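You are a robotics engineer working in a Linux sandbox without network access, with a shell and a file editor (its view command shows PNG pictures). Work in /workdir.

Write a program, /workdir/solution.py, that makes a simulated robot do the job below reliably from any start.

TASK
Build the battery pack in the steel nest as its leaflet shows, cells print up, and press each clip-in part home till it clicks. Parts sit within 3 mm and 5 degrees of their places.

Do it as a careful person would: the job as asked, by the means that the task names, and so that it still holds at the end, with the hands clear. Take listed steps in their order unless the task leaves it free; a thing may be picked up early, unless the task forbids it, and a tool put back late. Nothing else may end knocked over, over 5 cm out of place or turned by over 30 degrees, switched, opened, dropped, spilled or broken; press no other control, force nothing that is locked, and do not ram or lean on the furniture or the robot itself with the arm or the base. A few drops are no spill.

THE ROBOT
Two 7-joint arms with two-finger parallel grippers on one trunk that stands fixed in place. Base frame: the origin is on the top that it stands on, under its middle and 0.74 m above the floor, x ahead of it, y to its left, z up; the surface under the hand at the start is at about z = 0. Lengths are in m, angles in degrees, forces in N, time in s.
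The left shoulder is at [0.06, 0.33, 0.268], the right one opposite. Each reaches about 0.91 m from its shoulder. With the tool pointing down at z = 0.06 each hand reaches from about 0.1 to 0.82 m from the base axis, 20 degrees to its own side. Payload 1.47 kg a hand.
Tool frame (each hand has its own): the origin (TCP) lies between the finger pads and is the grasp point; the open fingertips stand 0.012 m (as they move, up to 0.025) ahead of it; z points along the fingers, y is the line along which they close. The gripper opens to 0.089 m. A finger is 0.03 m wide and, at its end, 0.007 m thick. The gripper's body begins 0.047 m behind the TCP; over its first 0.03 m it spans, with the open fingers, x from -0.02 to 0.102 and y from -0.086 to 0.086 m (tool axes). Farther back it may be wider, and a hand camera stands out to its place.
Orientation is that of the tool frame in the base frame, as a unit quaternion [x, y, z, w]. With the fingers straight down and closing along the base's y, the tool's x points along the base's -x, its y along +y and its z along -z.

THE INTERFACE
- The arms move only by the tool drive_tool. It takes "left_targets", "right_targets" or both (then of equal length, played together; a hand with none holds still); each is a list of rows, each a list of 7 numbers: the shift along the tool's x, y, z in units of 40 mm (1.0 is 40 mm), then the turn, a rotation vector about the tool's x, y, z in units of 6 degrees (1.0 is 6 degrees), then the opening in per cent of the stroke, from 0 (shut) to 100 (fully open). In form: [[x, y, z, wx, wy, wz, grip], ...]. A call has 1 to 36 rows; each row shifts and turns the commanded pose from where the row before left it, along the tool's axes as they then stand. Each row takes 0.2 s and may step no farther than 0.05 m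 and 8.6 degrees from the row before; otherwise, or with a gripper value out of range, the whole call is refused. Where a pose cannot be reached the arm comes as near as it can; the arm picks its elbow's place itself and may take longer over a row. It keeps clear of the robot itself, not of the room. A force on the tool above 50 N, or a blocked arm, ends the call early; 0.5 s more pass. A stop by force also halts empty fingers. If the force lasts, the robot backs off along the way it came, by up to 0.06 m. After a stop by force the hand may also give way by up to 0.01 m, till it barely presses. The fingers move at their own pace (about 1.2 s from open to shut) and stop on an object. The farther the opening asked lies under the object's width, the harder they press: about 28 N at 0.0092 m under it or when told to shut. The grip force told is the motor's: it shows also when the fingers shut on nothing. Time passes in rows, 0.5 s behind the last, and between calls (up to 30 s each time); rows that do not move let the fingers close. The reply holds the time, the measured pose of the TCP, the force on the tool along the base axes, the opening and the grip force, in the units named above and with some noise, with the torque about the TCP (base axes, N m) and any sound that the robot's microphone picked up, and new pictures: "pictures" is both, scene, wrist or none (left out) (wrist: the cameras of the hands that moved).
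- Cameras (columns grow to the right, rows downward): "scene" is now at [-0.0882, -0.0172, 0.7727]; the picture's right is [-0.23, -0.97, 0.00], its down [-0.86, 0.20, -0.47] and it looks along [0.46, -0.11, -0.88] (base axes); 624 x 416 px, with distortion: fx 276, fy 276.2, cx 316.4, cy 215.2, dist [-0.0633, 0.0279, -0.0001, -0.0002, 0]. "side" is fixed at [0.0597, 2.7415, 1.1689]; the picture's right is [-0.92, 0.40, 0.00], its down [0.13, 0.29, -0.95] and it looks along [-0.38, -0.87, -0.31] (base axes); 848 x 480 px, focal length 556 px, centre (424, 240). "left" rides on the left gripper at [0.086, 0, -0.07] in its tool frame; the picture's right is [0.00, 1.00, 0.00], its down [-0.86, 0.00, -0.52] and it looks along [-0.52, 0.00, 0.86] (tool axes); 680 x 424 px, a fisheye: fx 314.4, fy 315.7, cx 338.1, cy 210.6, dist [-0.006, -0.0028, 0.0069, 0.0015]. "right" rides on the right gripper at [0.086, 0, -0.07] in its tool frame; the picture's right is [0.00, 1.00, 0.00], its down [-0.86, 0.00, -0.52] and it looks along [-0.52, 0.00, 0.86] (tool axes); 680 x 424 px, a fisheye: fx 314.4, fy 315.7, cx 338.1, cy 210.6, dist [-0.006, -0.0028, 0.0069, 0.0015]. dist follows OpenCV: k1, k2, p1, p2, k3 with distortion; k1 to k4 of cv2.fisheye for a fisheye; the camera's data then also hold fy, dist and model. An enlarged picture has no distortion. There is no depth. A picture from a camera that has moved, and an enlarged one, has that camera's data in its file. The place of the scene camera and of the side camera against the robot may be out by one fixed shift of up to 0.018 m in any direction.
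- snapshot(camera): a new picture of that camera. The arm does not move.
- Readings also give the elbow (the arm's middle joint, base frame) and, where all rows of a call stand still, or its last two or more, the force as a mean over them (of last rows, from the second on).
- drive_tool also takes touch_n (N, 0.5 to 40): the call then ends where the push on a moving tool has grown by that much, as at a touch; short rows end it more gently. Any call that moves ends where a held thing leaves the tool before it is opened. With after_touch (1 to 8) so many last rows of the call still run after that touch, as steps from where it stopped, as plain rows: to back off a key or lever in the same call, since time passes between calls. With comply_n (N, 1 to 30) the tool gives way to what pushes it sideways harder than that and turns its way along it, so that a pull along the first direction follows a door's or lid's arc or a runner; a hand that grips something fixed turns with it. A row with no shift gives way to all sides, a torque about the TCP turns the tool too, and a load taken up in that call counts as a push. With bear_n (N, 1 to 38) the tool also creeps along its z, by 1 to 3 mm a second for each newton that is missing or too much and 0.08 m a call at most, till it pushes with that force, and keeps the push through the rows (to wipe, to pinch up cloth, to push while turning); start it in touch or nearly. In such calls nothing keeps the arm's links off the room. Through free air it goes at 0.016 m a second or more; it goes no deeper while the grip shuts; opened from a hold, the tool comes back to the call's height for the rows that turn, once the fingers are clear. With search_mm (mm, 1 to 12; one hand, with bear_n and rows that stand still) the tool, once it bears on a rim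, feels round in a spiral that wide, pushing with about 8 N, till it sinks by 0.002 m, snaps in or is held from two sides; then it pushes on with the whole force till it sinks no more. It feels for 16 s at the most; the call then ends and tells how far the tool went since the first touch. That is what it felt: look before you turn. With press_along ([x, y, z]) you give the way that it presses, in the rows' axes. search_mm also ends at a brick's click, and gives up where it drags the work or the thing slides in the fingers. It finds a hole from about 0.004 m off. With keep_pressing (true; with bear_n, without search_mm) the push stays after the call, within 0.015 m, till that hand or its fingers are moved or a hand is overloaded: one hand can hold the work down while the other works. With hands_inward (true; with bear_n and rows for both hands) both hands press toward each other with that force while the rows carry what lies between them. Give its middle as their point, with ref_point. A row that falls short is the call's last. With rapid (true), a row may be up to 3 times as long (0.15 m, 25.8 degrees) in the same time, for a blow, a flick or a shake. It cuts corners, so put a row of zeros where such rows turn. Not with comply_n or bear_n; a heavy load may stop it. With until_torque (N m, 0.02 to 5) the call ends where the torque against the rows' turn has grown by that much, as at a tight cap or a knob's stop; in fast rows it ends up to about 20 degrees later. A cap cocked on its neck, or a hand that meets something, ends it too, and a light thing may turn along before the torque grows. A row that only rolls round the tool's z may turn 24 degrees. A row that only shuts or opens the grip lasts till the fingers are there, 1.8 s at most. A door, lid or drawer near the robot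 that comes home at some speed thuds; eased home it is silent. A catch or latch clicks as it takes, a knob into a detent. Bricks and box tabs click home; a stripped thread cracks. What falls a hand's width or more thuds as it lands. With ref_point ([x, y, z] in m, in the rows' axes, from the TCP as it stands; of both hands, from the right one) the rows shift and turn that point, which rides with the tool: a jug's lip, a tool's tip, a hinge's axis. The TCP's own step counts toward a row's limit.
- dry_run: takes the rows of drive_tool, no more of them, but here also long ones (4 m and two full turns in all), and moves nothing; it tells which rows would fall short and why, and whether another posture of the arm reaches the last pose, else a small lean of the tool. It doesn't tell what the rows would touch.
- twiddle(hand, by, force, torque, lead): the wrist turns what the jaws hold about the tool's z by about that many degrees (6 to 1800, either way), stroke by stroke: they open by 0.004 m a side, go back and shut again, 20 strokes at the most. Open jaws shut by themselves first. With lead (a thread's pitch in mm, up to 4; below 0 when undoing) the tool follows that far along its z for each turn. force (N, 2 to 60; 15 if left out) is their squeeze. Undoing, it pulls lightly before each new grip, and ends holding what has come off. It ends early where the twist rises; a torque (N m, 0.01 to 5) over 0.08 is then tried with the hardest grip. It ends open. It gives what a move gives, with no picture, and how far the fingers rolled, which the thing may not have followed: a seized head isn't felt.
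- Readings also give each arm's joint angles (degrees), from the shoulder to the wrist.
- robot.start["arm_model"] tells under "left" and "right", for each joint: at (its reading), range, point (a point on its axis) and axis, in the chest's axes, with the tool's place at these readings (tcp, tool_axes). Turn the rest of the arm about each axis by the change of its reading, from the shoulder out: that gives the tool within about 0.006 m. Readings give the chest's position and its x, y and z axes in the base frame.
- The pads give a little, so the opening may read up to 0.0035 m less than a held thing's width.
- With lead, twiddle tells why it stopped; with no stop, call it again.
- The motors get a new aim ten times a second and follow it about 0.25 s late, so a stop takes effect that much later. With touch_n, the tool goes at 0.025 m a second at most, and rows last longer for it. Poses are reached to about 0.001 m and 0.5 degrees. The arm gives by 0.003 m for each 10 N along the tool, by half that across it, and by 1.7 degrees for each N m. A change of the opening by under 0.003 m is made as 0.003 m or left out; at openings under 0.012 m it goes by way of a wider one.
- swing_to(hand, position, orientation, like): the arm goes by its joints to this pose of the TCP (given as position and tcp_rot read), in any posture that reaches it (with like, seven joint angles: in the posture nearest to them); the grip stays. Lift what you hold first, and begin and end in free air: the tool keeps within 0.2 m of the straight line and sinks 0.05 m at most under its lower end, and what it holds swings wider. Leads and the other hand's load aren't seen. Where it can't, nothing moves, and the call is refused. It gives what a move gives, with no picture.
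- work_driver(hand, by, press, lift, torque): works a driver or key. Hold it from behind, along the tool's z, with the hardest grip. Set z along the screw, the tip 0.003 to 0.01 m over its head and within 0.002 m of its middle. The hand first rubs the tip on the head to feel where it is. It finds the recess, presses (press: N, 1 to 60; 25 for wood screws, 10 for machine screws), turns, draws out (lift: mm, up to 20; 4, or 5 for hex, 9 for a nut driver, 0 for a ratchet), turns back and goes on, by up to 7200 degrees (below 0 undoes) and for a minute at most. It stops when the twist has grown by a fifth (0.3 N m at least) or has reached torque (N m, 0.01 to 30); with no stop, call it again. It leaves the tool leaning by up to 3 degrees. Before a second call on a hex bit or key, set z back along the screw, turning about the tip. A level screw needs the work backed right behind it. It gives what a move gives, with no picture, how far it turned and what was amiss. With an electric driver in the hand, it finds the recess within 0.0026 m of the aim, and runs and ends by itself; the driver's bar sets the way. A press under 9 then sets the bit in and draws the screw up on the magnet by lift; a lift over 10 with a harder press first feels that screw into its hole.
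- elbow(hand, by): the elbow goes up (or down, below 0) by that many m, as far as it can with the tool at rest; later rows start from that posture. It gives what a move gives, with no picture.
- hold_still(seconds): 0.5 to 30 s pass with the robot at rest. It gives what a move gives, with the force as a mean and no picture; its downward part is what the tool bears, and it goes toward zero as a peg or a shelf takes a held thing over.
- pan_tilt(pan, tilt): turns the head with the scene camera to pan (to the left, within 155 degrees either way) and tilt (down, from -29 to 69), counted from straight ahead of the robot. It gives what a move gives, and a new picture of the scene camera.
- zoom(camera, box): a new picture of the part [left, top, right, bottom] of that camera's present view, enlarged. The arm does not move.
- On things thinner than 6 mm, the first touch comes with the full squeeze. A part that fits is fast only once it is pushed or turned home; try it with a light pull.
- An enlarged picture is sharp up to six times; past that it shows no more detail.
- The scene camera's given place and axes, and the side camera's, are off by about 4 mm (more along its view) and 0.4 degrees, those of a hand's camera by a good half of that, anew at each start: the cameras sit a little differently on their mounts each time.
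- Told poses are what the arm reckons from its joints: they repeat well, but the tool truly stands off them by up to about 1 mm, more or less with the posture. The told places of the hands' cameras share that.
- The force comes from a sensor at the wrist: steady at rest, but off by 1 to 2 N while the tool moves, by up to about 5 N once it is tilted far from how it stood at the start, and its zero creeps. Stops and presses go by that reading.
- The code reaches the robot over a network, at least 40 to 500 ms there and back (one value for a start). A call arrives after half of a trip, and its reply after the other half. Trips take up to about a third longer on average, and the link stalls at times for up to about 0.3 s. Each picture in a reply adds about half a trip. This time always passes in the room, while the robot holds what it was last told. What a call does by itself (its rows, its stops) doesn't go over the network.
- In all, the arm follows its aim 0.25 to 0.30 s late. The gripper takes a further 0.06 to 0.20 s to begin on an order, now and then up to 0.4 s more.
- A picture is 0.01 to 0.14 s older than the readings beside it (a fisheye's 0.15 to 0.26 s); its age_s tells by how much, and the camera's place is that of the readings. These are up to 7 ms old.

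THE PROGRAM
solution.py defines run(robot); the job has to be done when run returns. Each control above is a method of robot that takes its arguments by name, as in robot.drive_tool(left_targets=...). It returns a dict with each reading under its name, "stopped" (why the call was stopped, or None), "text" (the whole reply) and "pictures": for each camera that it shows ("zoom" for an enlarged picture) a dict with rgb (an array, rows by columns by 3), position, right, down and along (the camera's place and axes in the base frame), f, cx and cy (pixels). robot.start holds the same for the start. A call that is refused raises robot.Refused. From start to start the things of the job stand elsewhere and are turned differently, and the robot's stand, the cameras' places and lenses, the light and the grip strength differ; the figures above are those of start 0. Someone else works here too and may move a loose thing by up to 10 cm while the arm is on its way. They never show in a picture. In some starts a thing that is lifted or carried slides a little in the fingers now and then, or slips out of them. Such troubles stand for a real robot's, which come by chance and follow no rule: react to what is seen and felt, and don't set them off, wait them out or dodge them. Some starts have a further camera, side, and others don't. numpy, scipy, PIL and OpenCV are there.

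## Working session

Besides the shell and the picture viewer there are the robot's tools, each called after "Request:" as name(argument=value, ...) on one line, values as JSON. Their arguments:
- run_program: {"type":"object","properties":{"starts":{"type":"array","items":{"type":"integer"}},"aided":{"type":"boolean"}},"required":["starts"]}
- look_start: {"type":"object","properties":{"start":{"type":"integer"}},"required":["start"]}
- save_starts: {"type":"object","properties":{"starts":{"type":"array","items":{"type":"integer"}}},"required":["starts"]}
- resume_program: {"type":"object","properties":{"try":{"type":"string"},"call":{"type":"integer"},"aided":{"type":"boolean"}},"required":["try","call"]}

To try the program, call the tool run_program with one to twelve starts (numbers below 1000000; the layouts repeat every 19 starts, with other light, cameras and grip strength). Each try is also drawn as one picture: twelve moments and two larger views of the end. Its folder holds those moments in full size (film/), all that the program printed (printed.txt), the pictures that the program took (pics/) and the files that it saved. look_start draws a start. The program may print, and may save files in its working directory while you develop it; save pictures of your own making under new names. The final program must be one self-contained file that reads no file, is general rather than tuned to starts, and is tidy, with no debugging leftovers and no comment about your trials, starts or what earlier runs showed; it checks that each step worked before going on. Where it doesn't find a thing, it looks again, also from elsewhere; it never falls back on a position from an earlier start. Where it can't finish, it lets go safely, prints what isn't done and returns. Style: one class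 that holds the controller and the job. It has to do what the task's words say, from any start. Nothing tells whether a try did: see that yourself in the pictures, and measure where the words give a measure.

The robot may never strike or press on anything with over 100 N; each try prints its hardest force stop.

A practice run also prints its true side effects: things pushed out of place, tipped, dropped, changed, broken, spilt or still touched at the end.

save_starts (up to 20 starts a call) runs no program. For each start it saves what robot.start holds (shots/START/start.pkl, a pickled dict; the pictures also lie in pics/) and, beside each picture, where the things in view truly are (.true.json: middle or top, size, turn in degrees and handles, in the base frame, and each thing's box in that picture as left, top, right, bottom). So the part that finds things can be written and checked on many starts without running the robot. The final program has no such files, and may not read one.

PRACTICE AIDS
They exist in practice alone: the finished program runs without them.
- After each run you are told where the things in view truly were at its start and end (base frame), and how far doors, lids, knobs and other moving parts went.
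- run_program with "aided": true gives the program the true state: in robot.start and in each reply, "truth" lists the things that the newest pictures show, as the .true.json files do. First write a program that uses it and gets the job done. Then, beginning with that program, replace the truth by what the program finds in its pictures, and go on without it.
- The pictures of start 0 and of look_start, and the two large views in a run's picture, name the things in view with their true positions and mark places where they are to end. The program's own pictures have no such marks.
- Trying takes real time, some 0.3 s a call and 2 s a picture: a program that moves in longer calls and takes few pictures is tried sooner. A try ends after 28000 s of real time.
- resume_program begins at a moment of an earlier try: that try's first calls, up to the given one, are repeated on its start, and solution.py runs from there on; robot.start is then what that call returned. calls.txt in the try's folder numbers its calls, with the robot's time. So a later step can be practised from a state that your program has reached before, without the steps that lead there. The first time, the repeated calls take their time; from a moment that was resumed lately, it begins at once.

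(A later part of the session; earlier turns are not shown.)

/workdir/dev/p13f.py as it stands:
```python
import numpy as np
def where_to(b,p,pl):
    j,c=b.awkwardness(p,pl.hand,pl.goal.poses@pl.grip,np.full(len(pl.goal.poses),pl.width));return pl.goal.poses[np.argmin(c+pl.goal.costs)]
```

```bash
cd /workdir/dev; cat src/20_pictures* src/50_camera* src/55_match*
```

```text
# ---------------------------------------------------------------------------------- pictures

FREE = (20, 20, 20, 20, 20, 20)
LEVEL = (20, 20, 2, 0.03, 0.03, 20)
FIXED = (0.001,) * 6
CAMERA_PLAY = (0.3, 0.3, 0.3, 0.25, 0.25, 0.15)
MOUNT_PLAY = (2.5, 2.5, 3, 0.3, 0.3, 0.3)

# Each colour as it looks beside the kit board: its ranges of hue, of saturation and of brightness.
USUAL_WHITE = np.array([0.78, 0.75, 0.71], np.float32)
ANY_HUE = (-200, 200)
TINTS = {
    "black": (ANY_HUE, (-1, 0.10), (0, 0.72)), "grey": (ANY_HUE, (-1, 0.10), (0.45, 0.88)),
    "steel": (ANY_HUE, (-1, 0.09), (0.65, 2)), "white": (ANY_HUE, (-1, 0.08), (0.70, 2)),
    "beige": (ANY_HUE, (-1, 0.06), (0.75, 1.2)), "blue": ((-152, -136), (0.28, 1), (0.55, 2)),
    "green": ((132, 160), (0.12, 1), (0.45, 1.1)), "pink": ((-34, -12), (0.10, 0.2), (0.70, 2)),
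    "red": ((-9, 6), (0.24, 1), (0.45, 2)), "orange": ((19, 31), (0.25, 1), (0.55, 2)),
    "copper": ((20, 40), (0.10, 1), (0.35, 2)), "amber": ((35, 46), (0.20, 1), (0.60, 2)),
    "gold": ((40, 54), (0.18, 1), (0.45, 2)), "yellow": ((45, 55), (0.25, 1), (0.55, 2)),
}


def likeness(tones, colour):
    """How well each tone, given relative to the kit board's, passes for the colour: 0 to 1."""
    red, green, blue = np.moveaxis(tones, -1, 0)
    chroma, brightness = red - (green + blue) / 2 + 0.866j * (green - blue), tones.max(-1)
    result = 1
    for value, (low, high), ramp in zip((np.angle(chroma, deg=True), np.abs(chroma) / brightness, brightness), TINTS[colour], (8, 0.05, 0.12)):
        result = result * np.clip(1 + np.minimum(value - low, high - value) / ramp, 0, 1)
    return result.astype(np.float32)


def camera_pose(picture):
    axes = np.transpose([picture["right"], picture["down"], picture["along"]])
    return pose(1000 * np.array(picture["position"]), Rotation.from_matrix(axes).as_matrix())


def pixels(view, seen):
    """Where points, given in the camera's frame, lie in an enlarged picture."""
    return seen[..., :2] / np.maximum(seen[..., 2:], 1) * view.f + view.centre


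def tones_at(view, at, blur):
    """The blurred picture's colours at a grid of places, on a scale on which steps in dark and in bright parts count alike."""
    level = max(0, round(2 * np.log2(blur / 0.8)))
    shrink = 2 ** max(0, (level - 1) // 2)
    if level not in view.cache:
        image = cv2.GaussianBlur(np.sqrt(view.rgb.astype(np.float32) / 255 + 0.002), (0, 0), 0.8 * 2 ** (level / 2))
        view.cache[level] = np.uint16(60000 * image[::shrink, ::shrink])
    at = np.float32(at / shrink)
    return cv2.remap(view.cache[level], at[..., 0], at[..., 1], cv2.INTER_LINEAR, borderMode=cv2.BORDER_REPLICATE) / np.float32(60000)


def in_picture(view, at):
    return np.all((at > 4) & (at < np.array(view.rgb.shape[1::-1]) - 5), axis=-1)


def edges_across(view, at, normals, step):
    """Looks for steps in colour along each normal: their offsets, in steps, and their strengths."""
    offsets = np.arange(-8, 9)
    line = at[:, None] + step * offsets[:, None] * normals[:, None]
    sideways = 2 * step * normals[:, None, ::-1] * [1, -1]
    profile = sum(tones_at(view, line + k * sideways, 0.6 * step) for k in (-1, 0, 1)) / 3
    slope = norm(profile[:, 2:] - profile[:, :-2], axis=2)
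    before, here, after = slope[:, :-2], slope[:, 1:-1], slope[:, 2:]
    fine = np.clip(0.5 * (before - after) / np.minimum(before - 2 * here + after, -1e-9), -0.5, 0.5)
    return offsets[2:-2] + fine, ((here >= before) & (here > after)) * here ** 2 / (here ** 2 + 0.02 ** 2)


def edge_maps(image):
    """For eight directions of the normal: how much of an edge each pixel is."""
    dx, dy = (cv2.Sobel(image, cv2.CV_32F, *order) / 8 for order in ((1, 0), (0, 1)))
    xx, xy, yy = (np.sum(a * b, axis=2) for a, b in ((dx, dx), (dx, dy), (dy, dy)))
    energy = xx + yy + 1e-9
    maps = [energy / (energy + 0.025 ** 2) * ((xx * np.cos(a) ** 2 + xy * np.sin(2 * a) + yy * np.sin(a) ** 2) / energy) ** 4
            for a in np.arange(8) * np.pi / 8]
    return [cv2.GaussianBlur(m.astype(np.float32), (0, 0), 0.6) for m in maps]


def outline_seen(edges, eye):
    """Where the edges appear from the eye, allowing for their bevels; which face it; which are silhouette."""
    sight = unit(eye - edges.points)
    first, second = np.sum(sight * edges.first, axis=1), np.sum(sight * edges.second, axis=1)
    outward, grazing = unit(edges.first + edges.second), unit(np.cross(edges.along, sight))
    grazing *= np.sign(np.sum(grazing * outward, axis=1))[:, None]
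    silhouette = first * second < 0
    points = edges.points + edges.bevel * (np.where(silhouette[:, None], grazing, outward) - edges.first - edges.second)
    return points, np.maximum(first, second) > 0.03, silhouette




def sketch_of(shape):
    """A few edge points of the shape, followed by a few face points, and from which sides each of them shows."""
    if not hasattr(shape, "sketch"):
        edges, faces = (np.linspace(0, len(s.points) - 1, n).astype(int) for s, n in ((shape.edges, 150), (shape.faces, 70)))
        points, sights = np.vstack([shape.edges.points[edges], shape.faces.points[faces]]), unit(lattice(*[(-1, -0.35, 0.35, 1)] * 3))
        colours, colour_index = np.unique(shape.faces.colours[faces], return_inverse=True)
        shape.sketch = Record(
            points=points, ahead=shape.edges.points[edges] + shape.edges.along[edges], middle=shape.middle, sights=sights,
            normals=[np.vstack([side[edges], shape.faces.normals[faces]]) for side in (shape.edges.first, shape.edges.second)],
            shown=np.array([~hidden(shape.planes, points, shape.middle + 400 * sight) for sight in sights]),
            areas=shape.faces.areas[faces], colours=colours, colour_index=colour_index)
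    return shape.sketch


def cast_sketch(sketch, poses, eye, height):
    """Casts the sketch, in each of the poses, from the eye on to a level plane.

    Gives for each point the map that it is to be looked up in (eight edge directions, then the
    colours), its place and its weight.
    """
    rays, count = [carry(poses, points) - eye for points in (sketch.points, sketch.ahead)], len(sketch.ahead)
    cast, ahead = (eye[:2] + ray[..., :2] * ((height - eye[2]) / ray[..., 2:]) for ray in rays)
    along = ahead - cast[:, :count]
    directions = np.round(np.arctan2(along[..., 0], -along[..., 1]) * 8 / np.pi).astype(int) % 8
    sight = unit(carry(inv(poses), eye[None])[:, 0] - sketch.middle)
    first, second = (sight @ normals.T for normals in sketch.normals)
    weights = sketch.shown[np.argmax(sight @ sketch.sights.T, axis=1)] * (np.maximum(first, second) > 0.1)
    edges = weights[:, :count] * np.where(first * second < 0, 1, 0.4)[:, :count] * np.minimum(np.hypot(*along.T).T, 1)
    faces = weights[:, count:] * np.maximum(first[:, count:], 0) * sketch.areas
    weights = [share * group / (group.sum(1, keepdims=True) + 1e-6) for group, share in ((edges, 0.7), (faces, 0.3))]
    return np.c_[directions, np.tile(8 + sketch.colour_index, (len(poses), 1))], cast, np.hstack(weights)
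    # ------------------------------------------------------------------------ taking pictures

    def photo(self, hand, target, radius):
        """An enlarged picture of what lies within the radius of the target, from where the hand is."""
        self.call("hold_still", seconds=0.5)
        lens = self.robot.start["pictures"][hand]
        seen = carry(inv(self.tool(hand) @ self.mount[hand]), target[None])[0]
        height, width = lens["rgb"].shape[:2]
        half = lens["f"] * max(np.arctan(radius / norm(seen)), np.radians(9))
        middle = [lens["cx"], lens["cy"]] + lens["f"] * np.radians(angle_between(seen, Z)) * unit(seen[:2])
        middle = np.clip(middle, 20, [width - 20, height - 20])
        box = np.clip([middle - half, middle + half], 0, [width, height])
        picture = self.robot.zoom(camera=hand, box=box.ravel().tolist())["pictures"]["zoom"]
        tool = self.tool(hand)
        return Record(hand=hand, rgb=picture["rgb"], f=picture["f"], centre=np.array([picture["cx"], picture["cy"]]) - 0.5,
                      camera=tool @ self.mount[hand], tool=tool, screens=finger_solids(self.gap(hand)) + HAND_BODY[:1], cache={})

    def calibrate(self, hand):
        """Works out from a picture of the open fingers how the camera really sits on the hand, unless that is known."""
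        if hand in self.calibrated:
            return
        self.set_opening(hand, FULL_OPENING)
        view = self.photo(hand, self.tool(hand)[:3, 3], 70)
        view.screens = view.screens[len(OPEN_FINGERS.solids):]
        match = self.fit(OPEN_FINGERS, view.tool, [view], [], 5, FIXED, MOUNT_PLAY)
        if match.edges > 0.68:
            self.mount[hand] = inv(view.tool) @ match.views[0].camera
            self.calibrated.add(hand)

    def balance(self, view):
        """Takes the kit board's colour in the picture as this camera's white."""
        board = SHAPES["kit board"]
        points = board.faces.points[board.faces.normals[:, 2] > 0]
        points = points[self.in_sight(board, self.nest, view, self.screens(view, placed(DRAWINGS["nest"], self.nest)), points)]
        if len(points) > 25:
            self.whites[view.hand].append(np.median(tones_at(view, pixels(view, carry(inv(view.camera) @ self.nest, points))[None], 1.5)[0], axis=0))

    def white(self, hand):
        return np.median(self.whites[hand] or [USUAL_WHITE], axis=0)

    def vantages(self, hand, target, radius, distance, slant, unlike, facing):
        """The most suitable tool poses from which the hand can look at the target, with their postures and costs."""
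        raised = np.clip(np.degrees(np.arctan(radius / distance)) - 7, 0, 17)
        sights = [(0, 0)] + list(itertools.product(range(0, 360, 30), (18, 34, 50)))
        cameras = np.array([pose(target, bearing * Z) @ pose(turn=off * Y) @ pose(distance * Z, roll * Z) @ POINTING_DOWN @ pose(turn=-raised * X)
                            for bearing, off in sights for roll in range(0, 360, 45)])
        tools, sights = cameras @ inv(self.mount[hand]), cameras[:, :3, 3] - target
        points = carry(tools, hand_points(FULL_OPENING))
        room, leeway = (points[..., 2] - self.relief(15)(points)).min(1), self.leeway(hand, points)
        outside = (points[..., 2] - self.relief(10, outskirts=True)(points)).min(1) < 0
        sight_lines = target + np.linspace(0.2, 0.9, 20)[:, None] * sights[:, None]
        blind = (sight_lines[..., 2] < self.relief(5, columns=True)(sight_lines)).any(1)
        lean = angle_between(tools[:, :3, 2], -Z)
        dislike = ((angle_between(sights, Z) - slant) / 16) ** 2 + 6 * blind + 6 * outside + (lean / 70) ** 2 + 8 * np.exp(-leeway / 25)
        dislike += sum(6 * np.maximum(0, 1 - angle_between(sights, view.camera[:3, 3] - target) / 60) for view in unlike)
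        if facing is not None:
            dislike += 12 * np.maximum(0, 0.6 - unit(sights) @ facing)
        usable = np.flatnonzero((room > 30) & (leeway > 25) & (lean < 70))
        joints, cost = self.postures(hand, tools[usable])
        cost += dislike[usable] + np.abs(joints - self.joints(hand)).max(1) / 120 + 6 * self.hands().index(hand)
        return [Record(hand=hand, tool=tools[usable[k]], joints=joints[k], cost=cost[k]) for k in np.argsort(cost)[:8] if np.isfinite(cost[k])]

    def look_at(self, target, radius, distance, slant=0, unlike=(), facing=None):
        """Takes a picture of the target from the place that suits best. None if neither arm finds such a place.

        It is best seen at this slant, from other sides than in the unlike pictures and, with
        facing, from that side.
        """
        places = [place for hand in HANDS for place in self.vantages(hand, target, radius, distance, slant, unlike, facing)]
        for place in sorted(places, key=lambda place: place.cost):
            if self.take_over(place.hand):
                self.set_opening(place.hand, FULL_OPENING)
                if self.travel(place.hand, place.tool, place.joints):
                    self.calibrate(place.hand)
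                    view = self.photo(place.hand, target, radius)
                    if self.nest is not None and distance > 250:
                        self.balance(view)
                    return view
        return None
    # --------------------------------------------------------- matching drawings to pictures

    def screens(self, view, others):
        """The planes of all that can hide something in this picture: the hand and the other solids."""
        return planes_of(placed(view.screens, view.tool) + others)

    def in_sight(self, shape, where, view, screens, points):
        """Which of these points of a shape at this pose the picture shows."""
        eye, world = view.camera[:3, 3], carry(where, points)
        shown = in_picture(view, pixels(view, carry(inv(view.camera), world)))
        shown[shown] = ~hidden(shape.planes, points[shown], carry(inv(where), eye[None])[0])
        shown[shown] = ~hidden(screens, world[shown] + 1.5 * unit(eye - world[shown]), eye)
        return shown

    def trace(self, shape, where, view, shown, step):
        """Compares the shape's edges with a picture, in steps of about the given length.

        Gives the steps in colour that lie across each edge point, how the point moves with the
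        shape's and with the camera's pose, and what weight it deserves.
        """
        into_camera = inv(view.camera) @ where
        points, facing, silhouette = outline_seen(shape.edges, inv(into_camera)[:3, 3])
        use = np.flatnonzero(facing & shown)
        if len(use) < 8:
            return None
        seen = carry(into_camera, points[use])
        at = pixels(view, seen)
        along = pixels(view, seen + 0.1 * shape.edges.along[use] @ into_camera[:3, :3].T) - at
        normals = unit(along[:, ::-1] * [1, -1])
        pixel_step = max(0.7, step * view.f / np.median(seen[:, 2]))
        offsets, strengths = edges_across(view, at, normals, pixel_step)
        slope = np.c_[normals, -np.sum(normals * seen[:, :2], axis=1) / seen[:, 2]] * view.f / seen[:, 2:] / pixel_step
        own = slope @ into_camera[:3, :3]
        return Record(offsets=offsets, strengths=strengths, at=at,
                      by_pose=np.c_[own, np.radians(np.cross(points[use] - shape.middle, own))],
                      by_camera=-np.c_[slope, np.radians(np.cross(seen, slope))],
                      weight=np.where(silhouette[use], 1, 0.6) * np.clip(norm(along, axis=1) * seen[:, 2] / view.f / 0.1, 0, 1))

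    def fit(self, shape, start, views, others, reach, slack=FREE, play=CAMERA_PLAY):
        """Finds the pose near the start at which the shape's edges lie on those in the pictures, and judges it.

        reach is how far the edges may be off; slack is how far the pose may be, and play how far
        each camera's (three shifts, three turns).
        """
        where, centre, views = start, pose(shape.middle), [Record(**vars(view)) for view in views]
        screens = [self.screens(view, others) for view in views]
        firmness = np.r_[slack, np.tile(play, len(views))] ** -2.0
        moved = np.zeros(len(firmness))
        finest = max(0.1, shape.size / 900)
        steps = np.geomspace(max(reach / 3, finest), finest, int(np.log2(max(reach / 3 / finest, 1))) + 2)
        for step in np.r_[steps[0], steps]:
            traces = [(self.trace(shape, where, view, self.in_sight(shape, where, view, planes, shape.edges.points), step), own)
                      for view, planes, own in zip(views, screens, np.eye(len(views)))]
            traces = [(t, own) for t, own in traces if t]
            if not traces:
                break
            slopes = np.vstack([np.c_[t.by_pose, np.kron(own, t.by_camera)] for t, own in traces])
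            offsets, strengths, weight = (np.concatenate([getattr(t, key) for t, _ in traces]) for key in ("offsets", "strengths", "weight"))
            change = np.zeros(len(firmness))
            for width in np.geomspace(3, 1, 7):
                share = strengths * np.exp(-0.5 * ((offsets - (slopes @ change)[:, None]) / width) ** 2)
                total = share.sum(1)
                trust = 0.15 * weight * total / (total + 0.2) / width ** 2
                aimed = np.sum(share * offsets, axis=1) / (total + 1e-9)
                change = np.linalg.solve(slopes.T @ (trust[:, None] * slopes) + np.diag(firmness),
                                         slopes.T @ (trust * aimed) - firmness * moved)
            moved += change
            where = where @ centre @ pose(change[:3], change[3:6]) @ inv(centre)
            for view, nudge in zip(views, change[6:].reshape(-1, 6)):
                view.camera = view.camera @ pose(nudge[:3], nudge[3:])
        match = self.judge(shape, where, views, screens)
        match.strain = firmness @ moved ** 2
        return match

    def judge(self, shape, where, views, screens):
        """How well the pictures bear out the shape at this pose."""
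        support, weight = [np.zeros(0)], [np.zeros(0)]
        agreement, area, colours = [np.zeros(0)], [np.zeros(0)], [np.zeros(0, str)]
        faces = shape.faces
        for view, planes in zip(views, screens):
            trace = self.trace(shape, where, view, self.in_sight(shape, where, view, planes, shape.edges.points), shape.size / 300)
            if trace:
                support.append(np.max(trace.strengths * np.exp(-0.5 * (trace.offsets / 1.3) ** 2), axis=1))
                weight.append(trace.weight)
            into_camera = inv(view.camera) @ where
            facing = np.sum(unit(inv(into_camera)[:3, 3] - faces.points) * faces.normals, axis=1)
            use = np.flatnonzero((facing > 0.2) & self.in_sight(shape, where, view, planes, faces.points))
            if len(use):
                tones = tones_at(view, pixels(view, carry(into_camera, faces.points[use]))[None], 1.5)[0]
                tones /= self.white(view.hand)
                agreement.append(sum(likeness(tones, c) * (faces.colours[use] == c) for c in set(faces.colours[use])))
                area.append(faces.areas[use] * facing[use])
                colours.append(faces.colours[use])
        support, weight, agreement, area, colours = map(np.concatenate, (support, weight, agreement, area, colours))
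        by_colour = {c: (area[colours == c].sum(), np.average(agreement[colours == c], weights=area[colours == c])) for c in set(colours)}
        return Record(pose=where, views=views, edges=support @ weight / (weight.sum() + 1), colour=agreement @ area / (area.sum() + 1),
                      evidence=(support - 0.3) @ weight / (120 * len(views)), by_colour=by_colour)

    def flattened(self, view, centre, half, cell):
        """The picture as it falls on the level plane through the centre, and which cells of that it covers."""
        steps = cell * np.arange(-half, half + 1)
        seen = carry(inv(view.camera), centre + np.dstack([*np.meshgrid(steps, steps), np.zeros((len(steps),) * 2)]))
        at = pixels(view, seen)
        return tones_at(view, at, 0.45 * cell * view.f / max(seen[half, half, 2], 50)), in_picture(view, at) & (seen[..., 2] > 1)

    def search(self, shape, views, centre, span, turns, ground, cell):
        """Tries the shape in all the turns, resting on the ground, within the span of the centre.

        Gives the best score and pose for each turn and level of the ground, the best first.
        """
        reach, rim = int(np.ceil(span / cell)), int((0.75 * shape.size + 15) / cell)
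        around = ground(centre + (span + shape.size / 3) * lattice(*[np.linspace(-1, 1, 21)] * 2, [0]))
        levels, counts = np.unique(4 * np.round(around / 4), return_counts=True)
        floors = [levels[k] for k in np.argsort(-counts) if counts[k] > 4 and levels[k] < 70][:3] or [0]
        rests = np.array([-carry(turns, shape.corners)[..., 2].min(1) + floor for floor in floors]).ravel()
        tries = shifted(np.tile(turns, (len(floors), 1, 1)), centre * [1, 1, 0] + rests[:, None] * Z)
        middle = np.array([*centre[:2], np.median(rests)])
        sketch = sketch_of(shape)
        taken = ground(middle[:2] + np.dstack(np.meshgrid(*[cell * np.arange(-reach, reach + 1)] * 2)))
        scores = np.repeat([np.float32(-0.15) * (taken > floor + 3) for floor in floors], len(turns), axis=0)
        for view in views:
            image, covered = self.flattened(view, middle, reach + rim, cell)
            maps = edge_maps(image) + [likeness(image / self.white(view.hand), colour) for colour in sketch.colours]
            windows = sliding_window_view(np.where(covered, maps, 0.15).astype(np.float32), scores.shape[1:], (1, 2))
            for first in range(0, len(tries), 400):
                layers, cast, weights = cast_sketch(sketch, tries[first:first + 400], view.camera[:3, 3], middle[2])
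                at = np.clip(np.round((cast - middle[:2]) / cell).astype(int) + rim, 0, 2 * rim)
                for k, weight in enumerate(np.float32(weights / len(views))):
                    use = np.flatnonzero(weight)
                    shown = windows[layers[k, use], at[k, use, 1], at[k, use, 0]]
                    scores[first + k] += (weight[use] @ shown.reshape(len(use), scores[0].size)).reshape(scores[0].shape)
        row, column = np.unravel_index(scores.reshape(len(tries), -1).argmax(1), scores.shape[1:])
        best = scores.max((1, 2))
        return np.sort(best)[::-1], shifted(tries, cell * np.c_[column - reach, row - reach, 0 * row])[np.argsort(-best)]
```

```bash
cd /workdir/dev; cat src/60_find*; cat harness.py; cat p15.py p13.py lg.sh edit.py
```

```text
    # ------------------------------------------------------------------------- finding things

    def identify(self, part, views, centre, span, tries, guesses=()):
        """The pose within the span of the centre, or near one of the guesses, that explains the pictures best, as a judged match."""
        shape, others = SHAPES[part.kind], self.scenery(without=part)
        ground, under = self.relief(0, without=part), planes_of(others)
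        starts = []
        for start in self.search(shape, views, centre, span, RESTING[part.kind], ground, shape.size / 22)[1]:
            if all(apart(shape, start, other) > 0.2 * shape.size for other in starts):
                starts.append(start)
            if len(starts) == tries:
                break

        def tried(start):
            match = self.fit(shape, start, views, others, max(3, shape.size / 12), (4, 4, 4, 15, 15, 15))
            body = carry(match.pose, np.vstack([shape.corners, shape.edges.points]))
            sunk = np.mean(inside(under, body + 2 * Z) | (body[:, 2] < -2.5))
            afloat = np.min(body[:, 2] - ground(body)) - 3
            area, agreement = match.by_colour.get(MARKS.get(part.kind), (0, 0))
            match.marked = min(area / 20, 1) * (2 * agreement - 1)
            match.merit = match.evidence + 0.5 * match.colour + 0.15 * match.marked - 2 * sunk - 0.03 * max(0, afloat)
            return match
        best = max(map(tried, [*starts, *guesses]), key=lambda match: match.merit)
        return max([best, *map(tried, twins(shape, best.pose, (X, Y, Z))[1:])], key=lambda match: match.merit)

    def leads(self, part, views, places):
        """The best rough pose of the part round each place that shows its colour, with the picture; the best first."""
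        shape, found = SHAPES[part.kind], []
        ground, turns = self.relief(0, without=part, columns=True), RESTING[part.kind]
        turns = turns[np.abs(turns[:, 2, :3]).max(1) > 0.99]
        off_centre = []
        for view in views:
            at = pixels(view, carry(inv(view.camera), places))
            clear = in_picture(view, at) & ~hidden(self.screens(view, []), places, view.camera[:3, 3])
            off_centre.append(np.where(clear, np.abs(at / view.rgb.shape[1::-1] - 0.5).max(1), np.inf))
        for place, offs in zip(places, np.transpose(off_centre)):
            for k in np.argsort(offs)[:1 if offs.min() < 0.3 else 2]:
                if np.isfinite(offs[k]):
                    image, covered = self.flattened(views[k], place, 20, 2.0)
                    if np.sum(likeness(image / self.white(views[k].hand), shape.solids[0].colour) * covered) > shape.size / 2:
                        scores, poses = self.search(shape, [views[k]], place, 38, turns, ground, max(1.5, shape.size / 30))
                        found.append((scores[0], carry(poses[0], shape.middle[None])[0], views[k]))
        return [lead[1:] for lead in sorted(found, key=lambda lead: -lead[0])]

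    def spot(self, part, views, places):
        """Looks for the part round the places, in pictures from above, and notes its rough pose or none."""
        shape, matches, tried = SHAPES[part.kind], [], []
        taken = part.mistaken + [self.middle_of(other) for other in self.parts if other is not part and other.kind == part.kind and other.pose is not None]
        for place, view in self.leads(part, views, places):
            repeats = sum(norm(place - other) < 0.4 * shape.size for other in tried)
            if len(tried) < 6 and repeats < 2 and all(norm((place - other)[:2]) > 0.4 * shape.size for other in taken):
                tried.append(place)
                matches.append(self.identify(part, [view], place, 4 + shape.size / 6, 4))
        matches = sorted((match for match in matches if match.merit > 0.3), key=lambda match: -match.merit)
        part.pose = matches[0].pose if matches else None
        rivals = [match.merit for match in matches if apart(shape, match.pose, part.pose) > 1.5 * shape.size]
        return bool(matches) and matches[0].merit > max([0.6, *rivals]) + 0.25

    def middle_of(self, part):
        return carry(part.pose, SHAPES[part.kind].middle[None])[0]

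    def find_kit(self):
        """Finds the kit board from high up, and then measures the nest on it from close by."""
        for place in np.array([[300.0, y, 0] for y in (-200, -480, 100, -340, -50, 400)]):
            self.nest, views = None, []
            view = self.look_at(place, 330, 560)
            if view is None:
                continue
            start = self.search(SHAPES["kit"], [view], place, 240, RESTING["kit"], self.relief(0), 6)[1][0]
            match = self.fit(SHAPES["kit"], start, [view], [], 12, LEVEL)
            if match.evidence > 0.6:
                self.nest = shifted(match.pose, (8 - match.pose[2, 3]) * Z)
                for _ in range(3):
                    views += filter(None, [self.look_at(self.nest[:3, 3] + 15 * Z, 105, 260, 25, views)])
                match = self.fit(SHAPES["nest"], self.nest, views, [], 6, LEVEL)
                if match.edges > 0.6:
                    self.nest = pose(match.pose[:3, 3], turn_between(np.eye(4), match.pose)[2] * Z)
                    return True
        return False

    def survey(self, parts, slant=0):
        """Looks for the parts all over the kit board and round it. Gives those whose place is still in doubt."""
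        tiles = carry(self.nest, np.array([[x, y, 0.0] for x, y in ((-240, -120), (-240, 140), (0, 140), (240, 140), (240, -120), (0, -120))]))
        views = list(filter(None, (self.look_at(tile, 175 + 2 * slant, 420, slant) for tile in tiles)))
        wider = 74 if slant else 0
        places = carry(self.nest, lattice(spaced(-330 - wider, 330 + wider, 74), spaced(-270 - wider, 215, 74), [5]))
        plainest_first = sorted(parts, key=lambda part: ("black", "white").index(colour) + 1 if (colour := DRAWINGS[part.kind][0].colour) in ("black", "white") else 0)
        return [part for part in plainest_first if not self.spot(part, views, places)]

    def examine(self, part):
        """Measures the part from close by, from several sides. False if it isn't where it was thought to be."""
        shape, views, facing = SHAPES[part.kind], [], None
        centre = self.middle_of(part)
        for attempt in range(5):
            views += filter(None, [self.look_at(centre, shape.size / 2 + 20, max(185, 1.45 * shape.size), 32, views, facing)])
            if attempt == 0 or not views:
                continue
            match = self.identify(part, views[-3:], centre, 10 + shape.size / 8, 8, [part.pose])
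            if match.edges < 0.66 or match.colour < 0.45:
                if attempt > 1 and (match.edges < 0.5 or match.colour < 0.3):
                    return False
                continue
            part.pose = self.settled(part, match.pose)
            centre, facing = self.middle_of(part), part.pose[:3, 2]
            if part.kind not in MARKS or match.marked > 0.4 or facing[2] < -0.5 or attempt == 4:
                return True
        return False

    def settled(self, part, where):
        """The measured pose, laid flat if it nearly is and set down on what is under it if it nearly rests there."""
        shape = SHAPES[part.kind]
        where = max(twins(shape, where, SYMMETRIES.get(part.kind, ())), key=lambda twin: twin[2, 2])
        if apart(shape, where, levelled(shape, where)) < 1.2:
            where = levelled(shape, where)
        body = carry(where, np.vstack([shape.corners, shape.edges.points]))
        gap = np.min(body[:, 2] - self.relief(0, without=part)(body))
        return shifted(where, -gap * Z) if abs(gap) < 2.5 else where

    def locate(self, part):
        """Finds and measures the part: where it was, else round there, else anywhere."""
        for effort in range(6):
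            if part.pose is not None:
                if self.examine(part):
                    return True
                part.last_seen, part.pose = self.middle_of(part), None
                part.mistaken = part.mistaken + [part.last_seen] if effort in (1, 2) else []
            if effort == 0 and part.last_seen is not None:
                view = self.look_at(part.last_seen, 175, 420)
                self.spot(part, [view] if view else [], part.last_seen * [1, 1, 0] + lattice(*[spaced(-148, 148, 74)] * 2, [13]))
            if part.pose is None and effort < 5:
                self.survey([part], (0, 0, 25, 0, 35)[effort])
        return False



# ======================= development harness =======================
import time as _time, pickle as _pickle, traceback as _tb, sys as _sys
np.set_printoptions(suppress=True, linewidth=220, precision=1)
_LOG = open("log.txt", "w")
_S = Record(depth=0, calls=0, truth={}, t0=_time.time(), fits=[], n=0, b=None, gap=0)
def _log(*a):
    print("  " * _S.depth, *a, sep="", file=_LOG, flush=True)
class _Robot:
    def __init__(self, robot):
        self._r, self.start, self.Refused = robot, robot.start, robot.Refused
    def __getattr__(self, name):
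        def call(**kw):
            _S.calls += 1
            try: r = getattr(self._r, name)(**kw)
            except self.Refused as e:
                _log(f"#{_S.calls} {name} REFUSED {e}"); raise
            for t in (r.get("truth") or {}).get("things", []) if isinstance(r.get("truth"), dict) else (r.get("truth") or []):
                _S.truth.setdefault(t["name"], []).append((_S.calls, t))
            if name in ("drive_tool", "swing_to"):
                h = _S.b.working or "right"
                opts = {k: v for k, v in kw.items() if "targets" not in k and name == "drive_tool"}
                extra = [l for l in r["text"].split("\n") if any(w in l.lower() for w in ("sound", "click", "thud", "crack", "heard"))]
                up = [_sys._getframe(k).f_code.co_name for k in (2, 3)]
                if opts and (r["stopped"] or opts.get("touch_n") != 3) or r["stopped"] or up == ["set_opening", "pick"] and r[h+'_opening'] * 1000 < _S.gap - 1 or up[0] == "push" or extra or _VERBOSE and _S.depth > 1 and _S.b.load:
                    _log(f"#{_S.calls} {name[:5]} {opts} p{1000*np.array(r[h+'_position'])} F{np.array(r[h+'_wrist_force'])} gap{1000*r[h+'_opening']:.1f} g{r[h+'_grasp_force']:.0f} {'TOUCH' if 'changed by as much' in (r['stopped'] or '') else (r['stopped'] or '')[:170]} {extra or ''}")
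                _S.gap = 1000 * r[h + '_opening']
            if name == "dry_run" and "fall short" in r["text"]:
                _log(f"#{_S.calls} dry: {r['text'].partition('(')[2][:70]!r}")
            return r
        return call
def _pose(T):
    b = _S.b
    if T is None: return "None"
    R = inv(b.nest) @ T if b.nest is not None else T
    return f"{R[:3,3]}r{Rotation.from_matrix(R[:3,:3]).as_rotvec(degrees=True)}"
def _short(x):
    if isinstance(x, Record):
        if hasattr(x, "kind"): return x.kind
        if hasattr(x, "edges") and hasattr(x, "pose"): return f"e{x.edges:.2f} c{x.colour:.2f} ev{x.evidence:.2f} st{x.strain:.0f} {_pose(x.pose)}" + (f" mk{x.marked:.1f}" if hasattr(x, "marked") else "")
        if hasattr(x, "grasp"): return f"{x.hand} {'rough' if x.rough else 'stand' if not x.goal.landmark else 'holder' if x.goal.landmark is FUSE_HOLDER else 'SEAT'} cost{x.costs[0]:.1f} w{x.width:.1f} lean{angle_between(x.grasp[:3,2],-Z):.0f}/{angle_between((x.goal.poses[0]@x.grip)[:3,2],-Z):.0f} tip{carry(x.grip,np.array([[0,0,finger_reach(x.width)]]))[0]}"
        return "."
    if isinstance(x, np.ndarray) and x.shape == (4, 4): return f"{x[:3,3]}r{Rotation.from_matrix(x[:3,:3]).as_rotvec(degrees=True)}"
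    if isinstance(x, (float, np.floating)): return f"{x:.2f}"
    if isinstance(x, (list, tuple)): return "[" + ",".join(_short(y) for y in x[:10]) + "]"
    if isinstance(x, np.ndarray): return "."
    return str(x)
def _wrap(name, enter=True, args=1):
    f = getattr(PackBuilder, name)
    def g(self, *a, **k):
        head = f"{name}({','.join(_short(x) for x in a[:args])})"
        if enter and name not in ("sight", "measure_load", "insert"): _log(f"{head} @{_S.calls} t{_time.time()-_S.t0:.0f}")
        _S.depth += enter
        try: r = f(self, *a, **k)
        finally: _S.depth -= enter
        if name in ("locate", "examine", "spot"): tail = " " + _pose(a[0].pose)
        elif name == "measure_load": tail = " " + _short(self.load.pose)
        elif name == "inspect": tail = " " + (_short(inv(self.pack() @ a[0].seat) @ a[0].pose) + " off" + f"{norm(self.off_seat(a[0])[:, :2], axis=1).max():.1f},{self.off_seat(a[0])[:, 2].max():.1f}" if a[0].pose is not None else "LOST")
        else: tail = ""
        if name in ("sight", "measure_load", "pick", "bring", "insert") and r is not None and r is not False and name != "measure_load": return r
        if (name != "travel" or not r) and not (name == "feel" and not r) and name not in ("press", "put_away"): _log(f"{'<' + name if enter else head} -> {_short(r)}{tail}")
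        return r
    setattr(PackBuilder, name, g)
for _n in ("find_kit", "survey", "locate", "pick", "bring", "insert", "press", "inspect", "install", "sight", "measure_load", "put_away"): _wrap(_n)
for _n in ("spot", "best_plan", "feel", "travel", "park"): _wrap(_n, False)
_fit, _identify, _install = PackBuilder.fit, PackBuilder.identify, PackBuilder.install
def _overlay(b, shape, match, others, tag):
    ims = []
    for v in match.views[:3]:
        tr = b.trace(shape, match.pose, v, b.in_sight(shape, match.pose, v, b.screens(v, others), shape.edges.points), shape.size / 300)
        im = np.ascontiguousarray((255 * (v.rgb / 255.) ** 0.8).astype(np.uint8))
        sc = 400 / im.shape[0]; im = cv2.resize(im, None, fx=sc, fy=sc, interpolation=cv2.INTER_AREA)
        if tr:
            for q, s in zip((tr.at + .5) * sc - .5, np.max(tr.strengths * np.exp(-0.5 * (tr.offsets / 1.3) ** 2), 1)):
                cv2.circle(im, (int(q[0] * 16), int(q[1] * 16)), 12, (0, 255, 255) if s > 0.25 else (255, 0, 255), -1, cv2.LINE_AA, 4)
        ims.append(im[:400])
    _S.n += 1
    if ims: cv2.imwrite(f"o{_S.n:03d}_{tag}.jpg", np.hstack(ims)[..., ::-1])
    return f"o{_S.n:03d}"
def _fit2(self, shape, start, views, others, *a, **k):
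    m = _fit(self, shape, start, views, others, *a, **k)
    caller = _sys._getframe(1).f_code.co_name
    if caller == "<listcomp>": caller = _sys._getframe(2).f_code.co_name
    up = _sys._getframe(2).f_code.co_name
    if caller == "inspect" and a[0] < 3 and start[2, 3] - self.nest[2, 3] - 15 - next(p for p in self.parts if not p.home).seat[2, 3] > 1.5: pass
    elif caller not in ("tried", "<genexpr>") or caller == "<genexpr>" and np.allclose(start, views[0].tool @ self.load.pose) and a[1].max() < 5:
        _log(f"fit {caller} {_overlay(self, shape, m, others, caller.strip('<>'))} {_short(m)} d{(m.pose-start)[:3,3]}")
    return m
def _identify2(self, part, views, *a):
    m = _identify(self, part, views, *a)
    if len(views) > 1: _log(f"identify {_overlay(self, SHAPES[part.kind], m, self.scenery(without=part), 'id')} {_short(m)}")
    return m
def _install2(self, part):
    state = {k: v for k, v in vars(self).items() if k not in ("robot", "reading")}
    _pickle.dump((state, _S.calls), open(f"state{[p is part for p in self.parts].index(True)}.pkl", "wb"))
    return _install(self, part)
_photo = PackBuilder.photo
def _photo2(self, *a):
    v = _photo(self, *a)
    if _KEEP: _pickle.dump((_S.calls, v), open(f"v{_S.calls:04d}.pkl", "wb"))
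    return v
PackBuilder.fit, PackBuilder.identify, PackBuilder.install, PackBuilder.photo = _fit2, _identify2, _install2, _photo2
def run(robot):
    wrapped = _Robot(robot)
    if _RESUME: wrapped.start = _pickle.load(open(_RESUME.rsplit("/", 1)[0] + "/start.pkl", "rb"))
    _pickle.dump(dict(wrapped.start), open("start.pkl", "wb"))
    b = _S.b = PackBuilder(wrapped)
    try:
        if _RESUME:
            state, _S.calls = _pickle.load(open(_RESUME, "rb"))
            vars(b).update(state); b.reading = robot.start
            for p, q in zip(b.parts, PackBuilder(wrapped).parts): vars(p).update({k: v for k, v in vars(q).items() if k not in vars(p) or k == "seat"})
            for p in b.parts:
                if p.home: p.pose = b.pack() @ p.seat
            for part in b.parts:
                if not part.home and not b.install(part): print("Not done", part.kind); break
            b.park(b.working)
        else:
            b.run()
    except Exception:
        _log(_tb.format_exc()); print(_tb.format_exc()[-700:])
    _pickle.dump(_S.truth, open("truth.pkl", "wb"))
    print(f"calls {_S.calls} real {_time.time()-_S.t0:.0f}s home {sum(p.home for p in b.parts)}")
from p1 import *
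S=pickle.load(open('scenes.pkl','rb'))
def scene(r,upto):
    nest,P=S[r];b=builder();b.nest=nest
    for p,T in zip(b.parts,P): p.pose=T.copy()
    for p in b.parts: p.pose=b.settled(p,p.pose)
    for p in b.parts[:upto]: p.pose=b.pack()@p.seat;p.home=True
    return b,b.parts[upto]
if __name__=='__main__':
  for r,k in (('21',3),('27',3),('37',3),('25',3),('28',3),('20',7),('23',7),('30',7),('33',7),('36',7),('37',6)):
    b,p=scene(r,k);g=grips_on(p.kind)
    t=b.tightness(p,p.pose@g.tools,g.widths);s=b.tightness(p,b.seats(p)[0].poses[0]@g.tools,g.widths)
    body=carry(p.pose,SHAPES[p.kind].corners)
    print(r,p.kind,len(t),np.isfinite(t).sum(),np.isfinite(s).sum(),np.isfinite(t+s).sum(),body[:,2].min().round(2),body[:,2].max().round(2),p.pose[2,:3])
from p15 import *
from p13f import where_to
only=sys.argv[2:] 
for r in list(S)[int(sys.argv[1])::2]:
    b,_=scene(r,0);t=time.time()
    print(r,end=' ')
    for p in b.parts:
        if not only or p.kind[-4:] in only:
          print(p.kind[-4:],end=':')
          for k in range(4):
            pl=b.best_plan(p)
            if not pl: print('NONE!!',end='');break
            W=where_to(b,p,pl);U=W@pl.grip;a=angle_between(pl.grasp[:3,2],-Z);c=angle_between(U[:3,2],-Z);final=pl.goal.landmark and pl.goal.landmark is not FUSE_HOLDER
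            print(f"{'L' if pl.hand=='left' else ''}{'F' if final else 'r' if pl.rough else 's%d'%turns_to_go(W)}"+(f"[{pl.costs[0]:.1f} w{pl.width:.0f} {a:.0f}/{c:.0f}]" if pl.costs[0]>4 else ''),end='');p.pose=b.settled(p,levelled(SHAPES[p.kind],W)) if pl.rough else W
            if final: break
          print(end=' ')
        p.pose=b.pack()@p.seat;p.home=True
    print(round(time.time()-t),flush=True)
#!/bin/bash
# lg.sh rundir from-pattern [maxchars]
sed -n "/$2/,\$p" /workdir/runs/$1*/log.txt | grep -v "<locate\|fit inspect.*\] *d\[ *-\?0\. \+-\?0\. \+-\?0\.\]\|fit <genexpr> o[0-9]* e0.[89]\|<install\|^ *locate(\|^ *bring(" | sed -e 's/^ *//' -e "s/drive {'touch_n': \([0-9.]*\)}/t\1/" -e "s/drive {'bear_n': \([0-9.]*\)}/b\1/" -e 's/  */ /g' -e 's/\[ /[/g' -e 's/ \]/]/g' | grep -v "^feel(right) -> 0$" | cut -c1-200 | head -c ${3:-6000}
def edit(p,*pairs):
    p='/workdir/dev/src/'+p+'.py' if '/' not in p else p
    s=open(p).read()
    for a,b in pairs:
        assert s.count(a)>=1,(p,a)
        s=s.replace(a,b)
    open(p,'w').write(s)
def between(p,a,b,new):
    p='/workdir/dev/src/'+p+'.py' if '/' not in p else p
    s=open(p).read();i=s.index(a);j=s.index(b,i+1) if b else len(s)
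    open(p,'w').write(s[:i]+new+s[j:])
```

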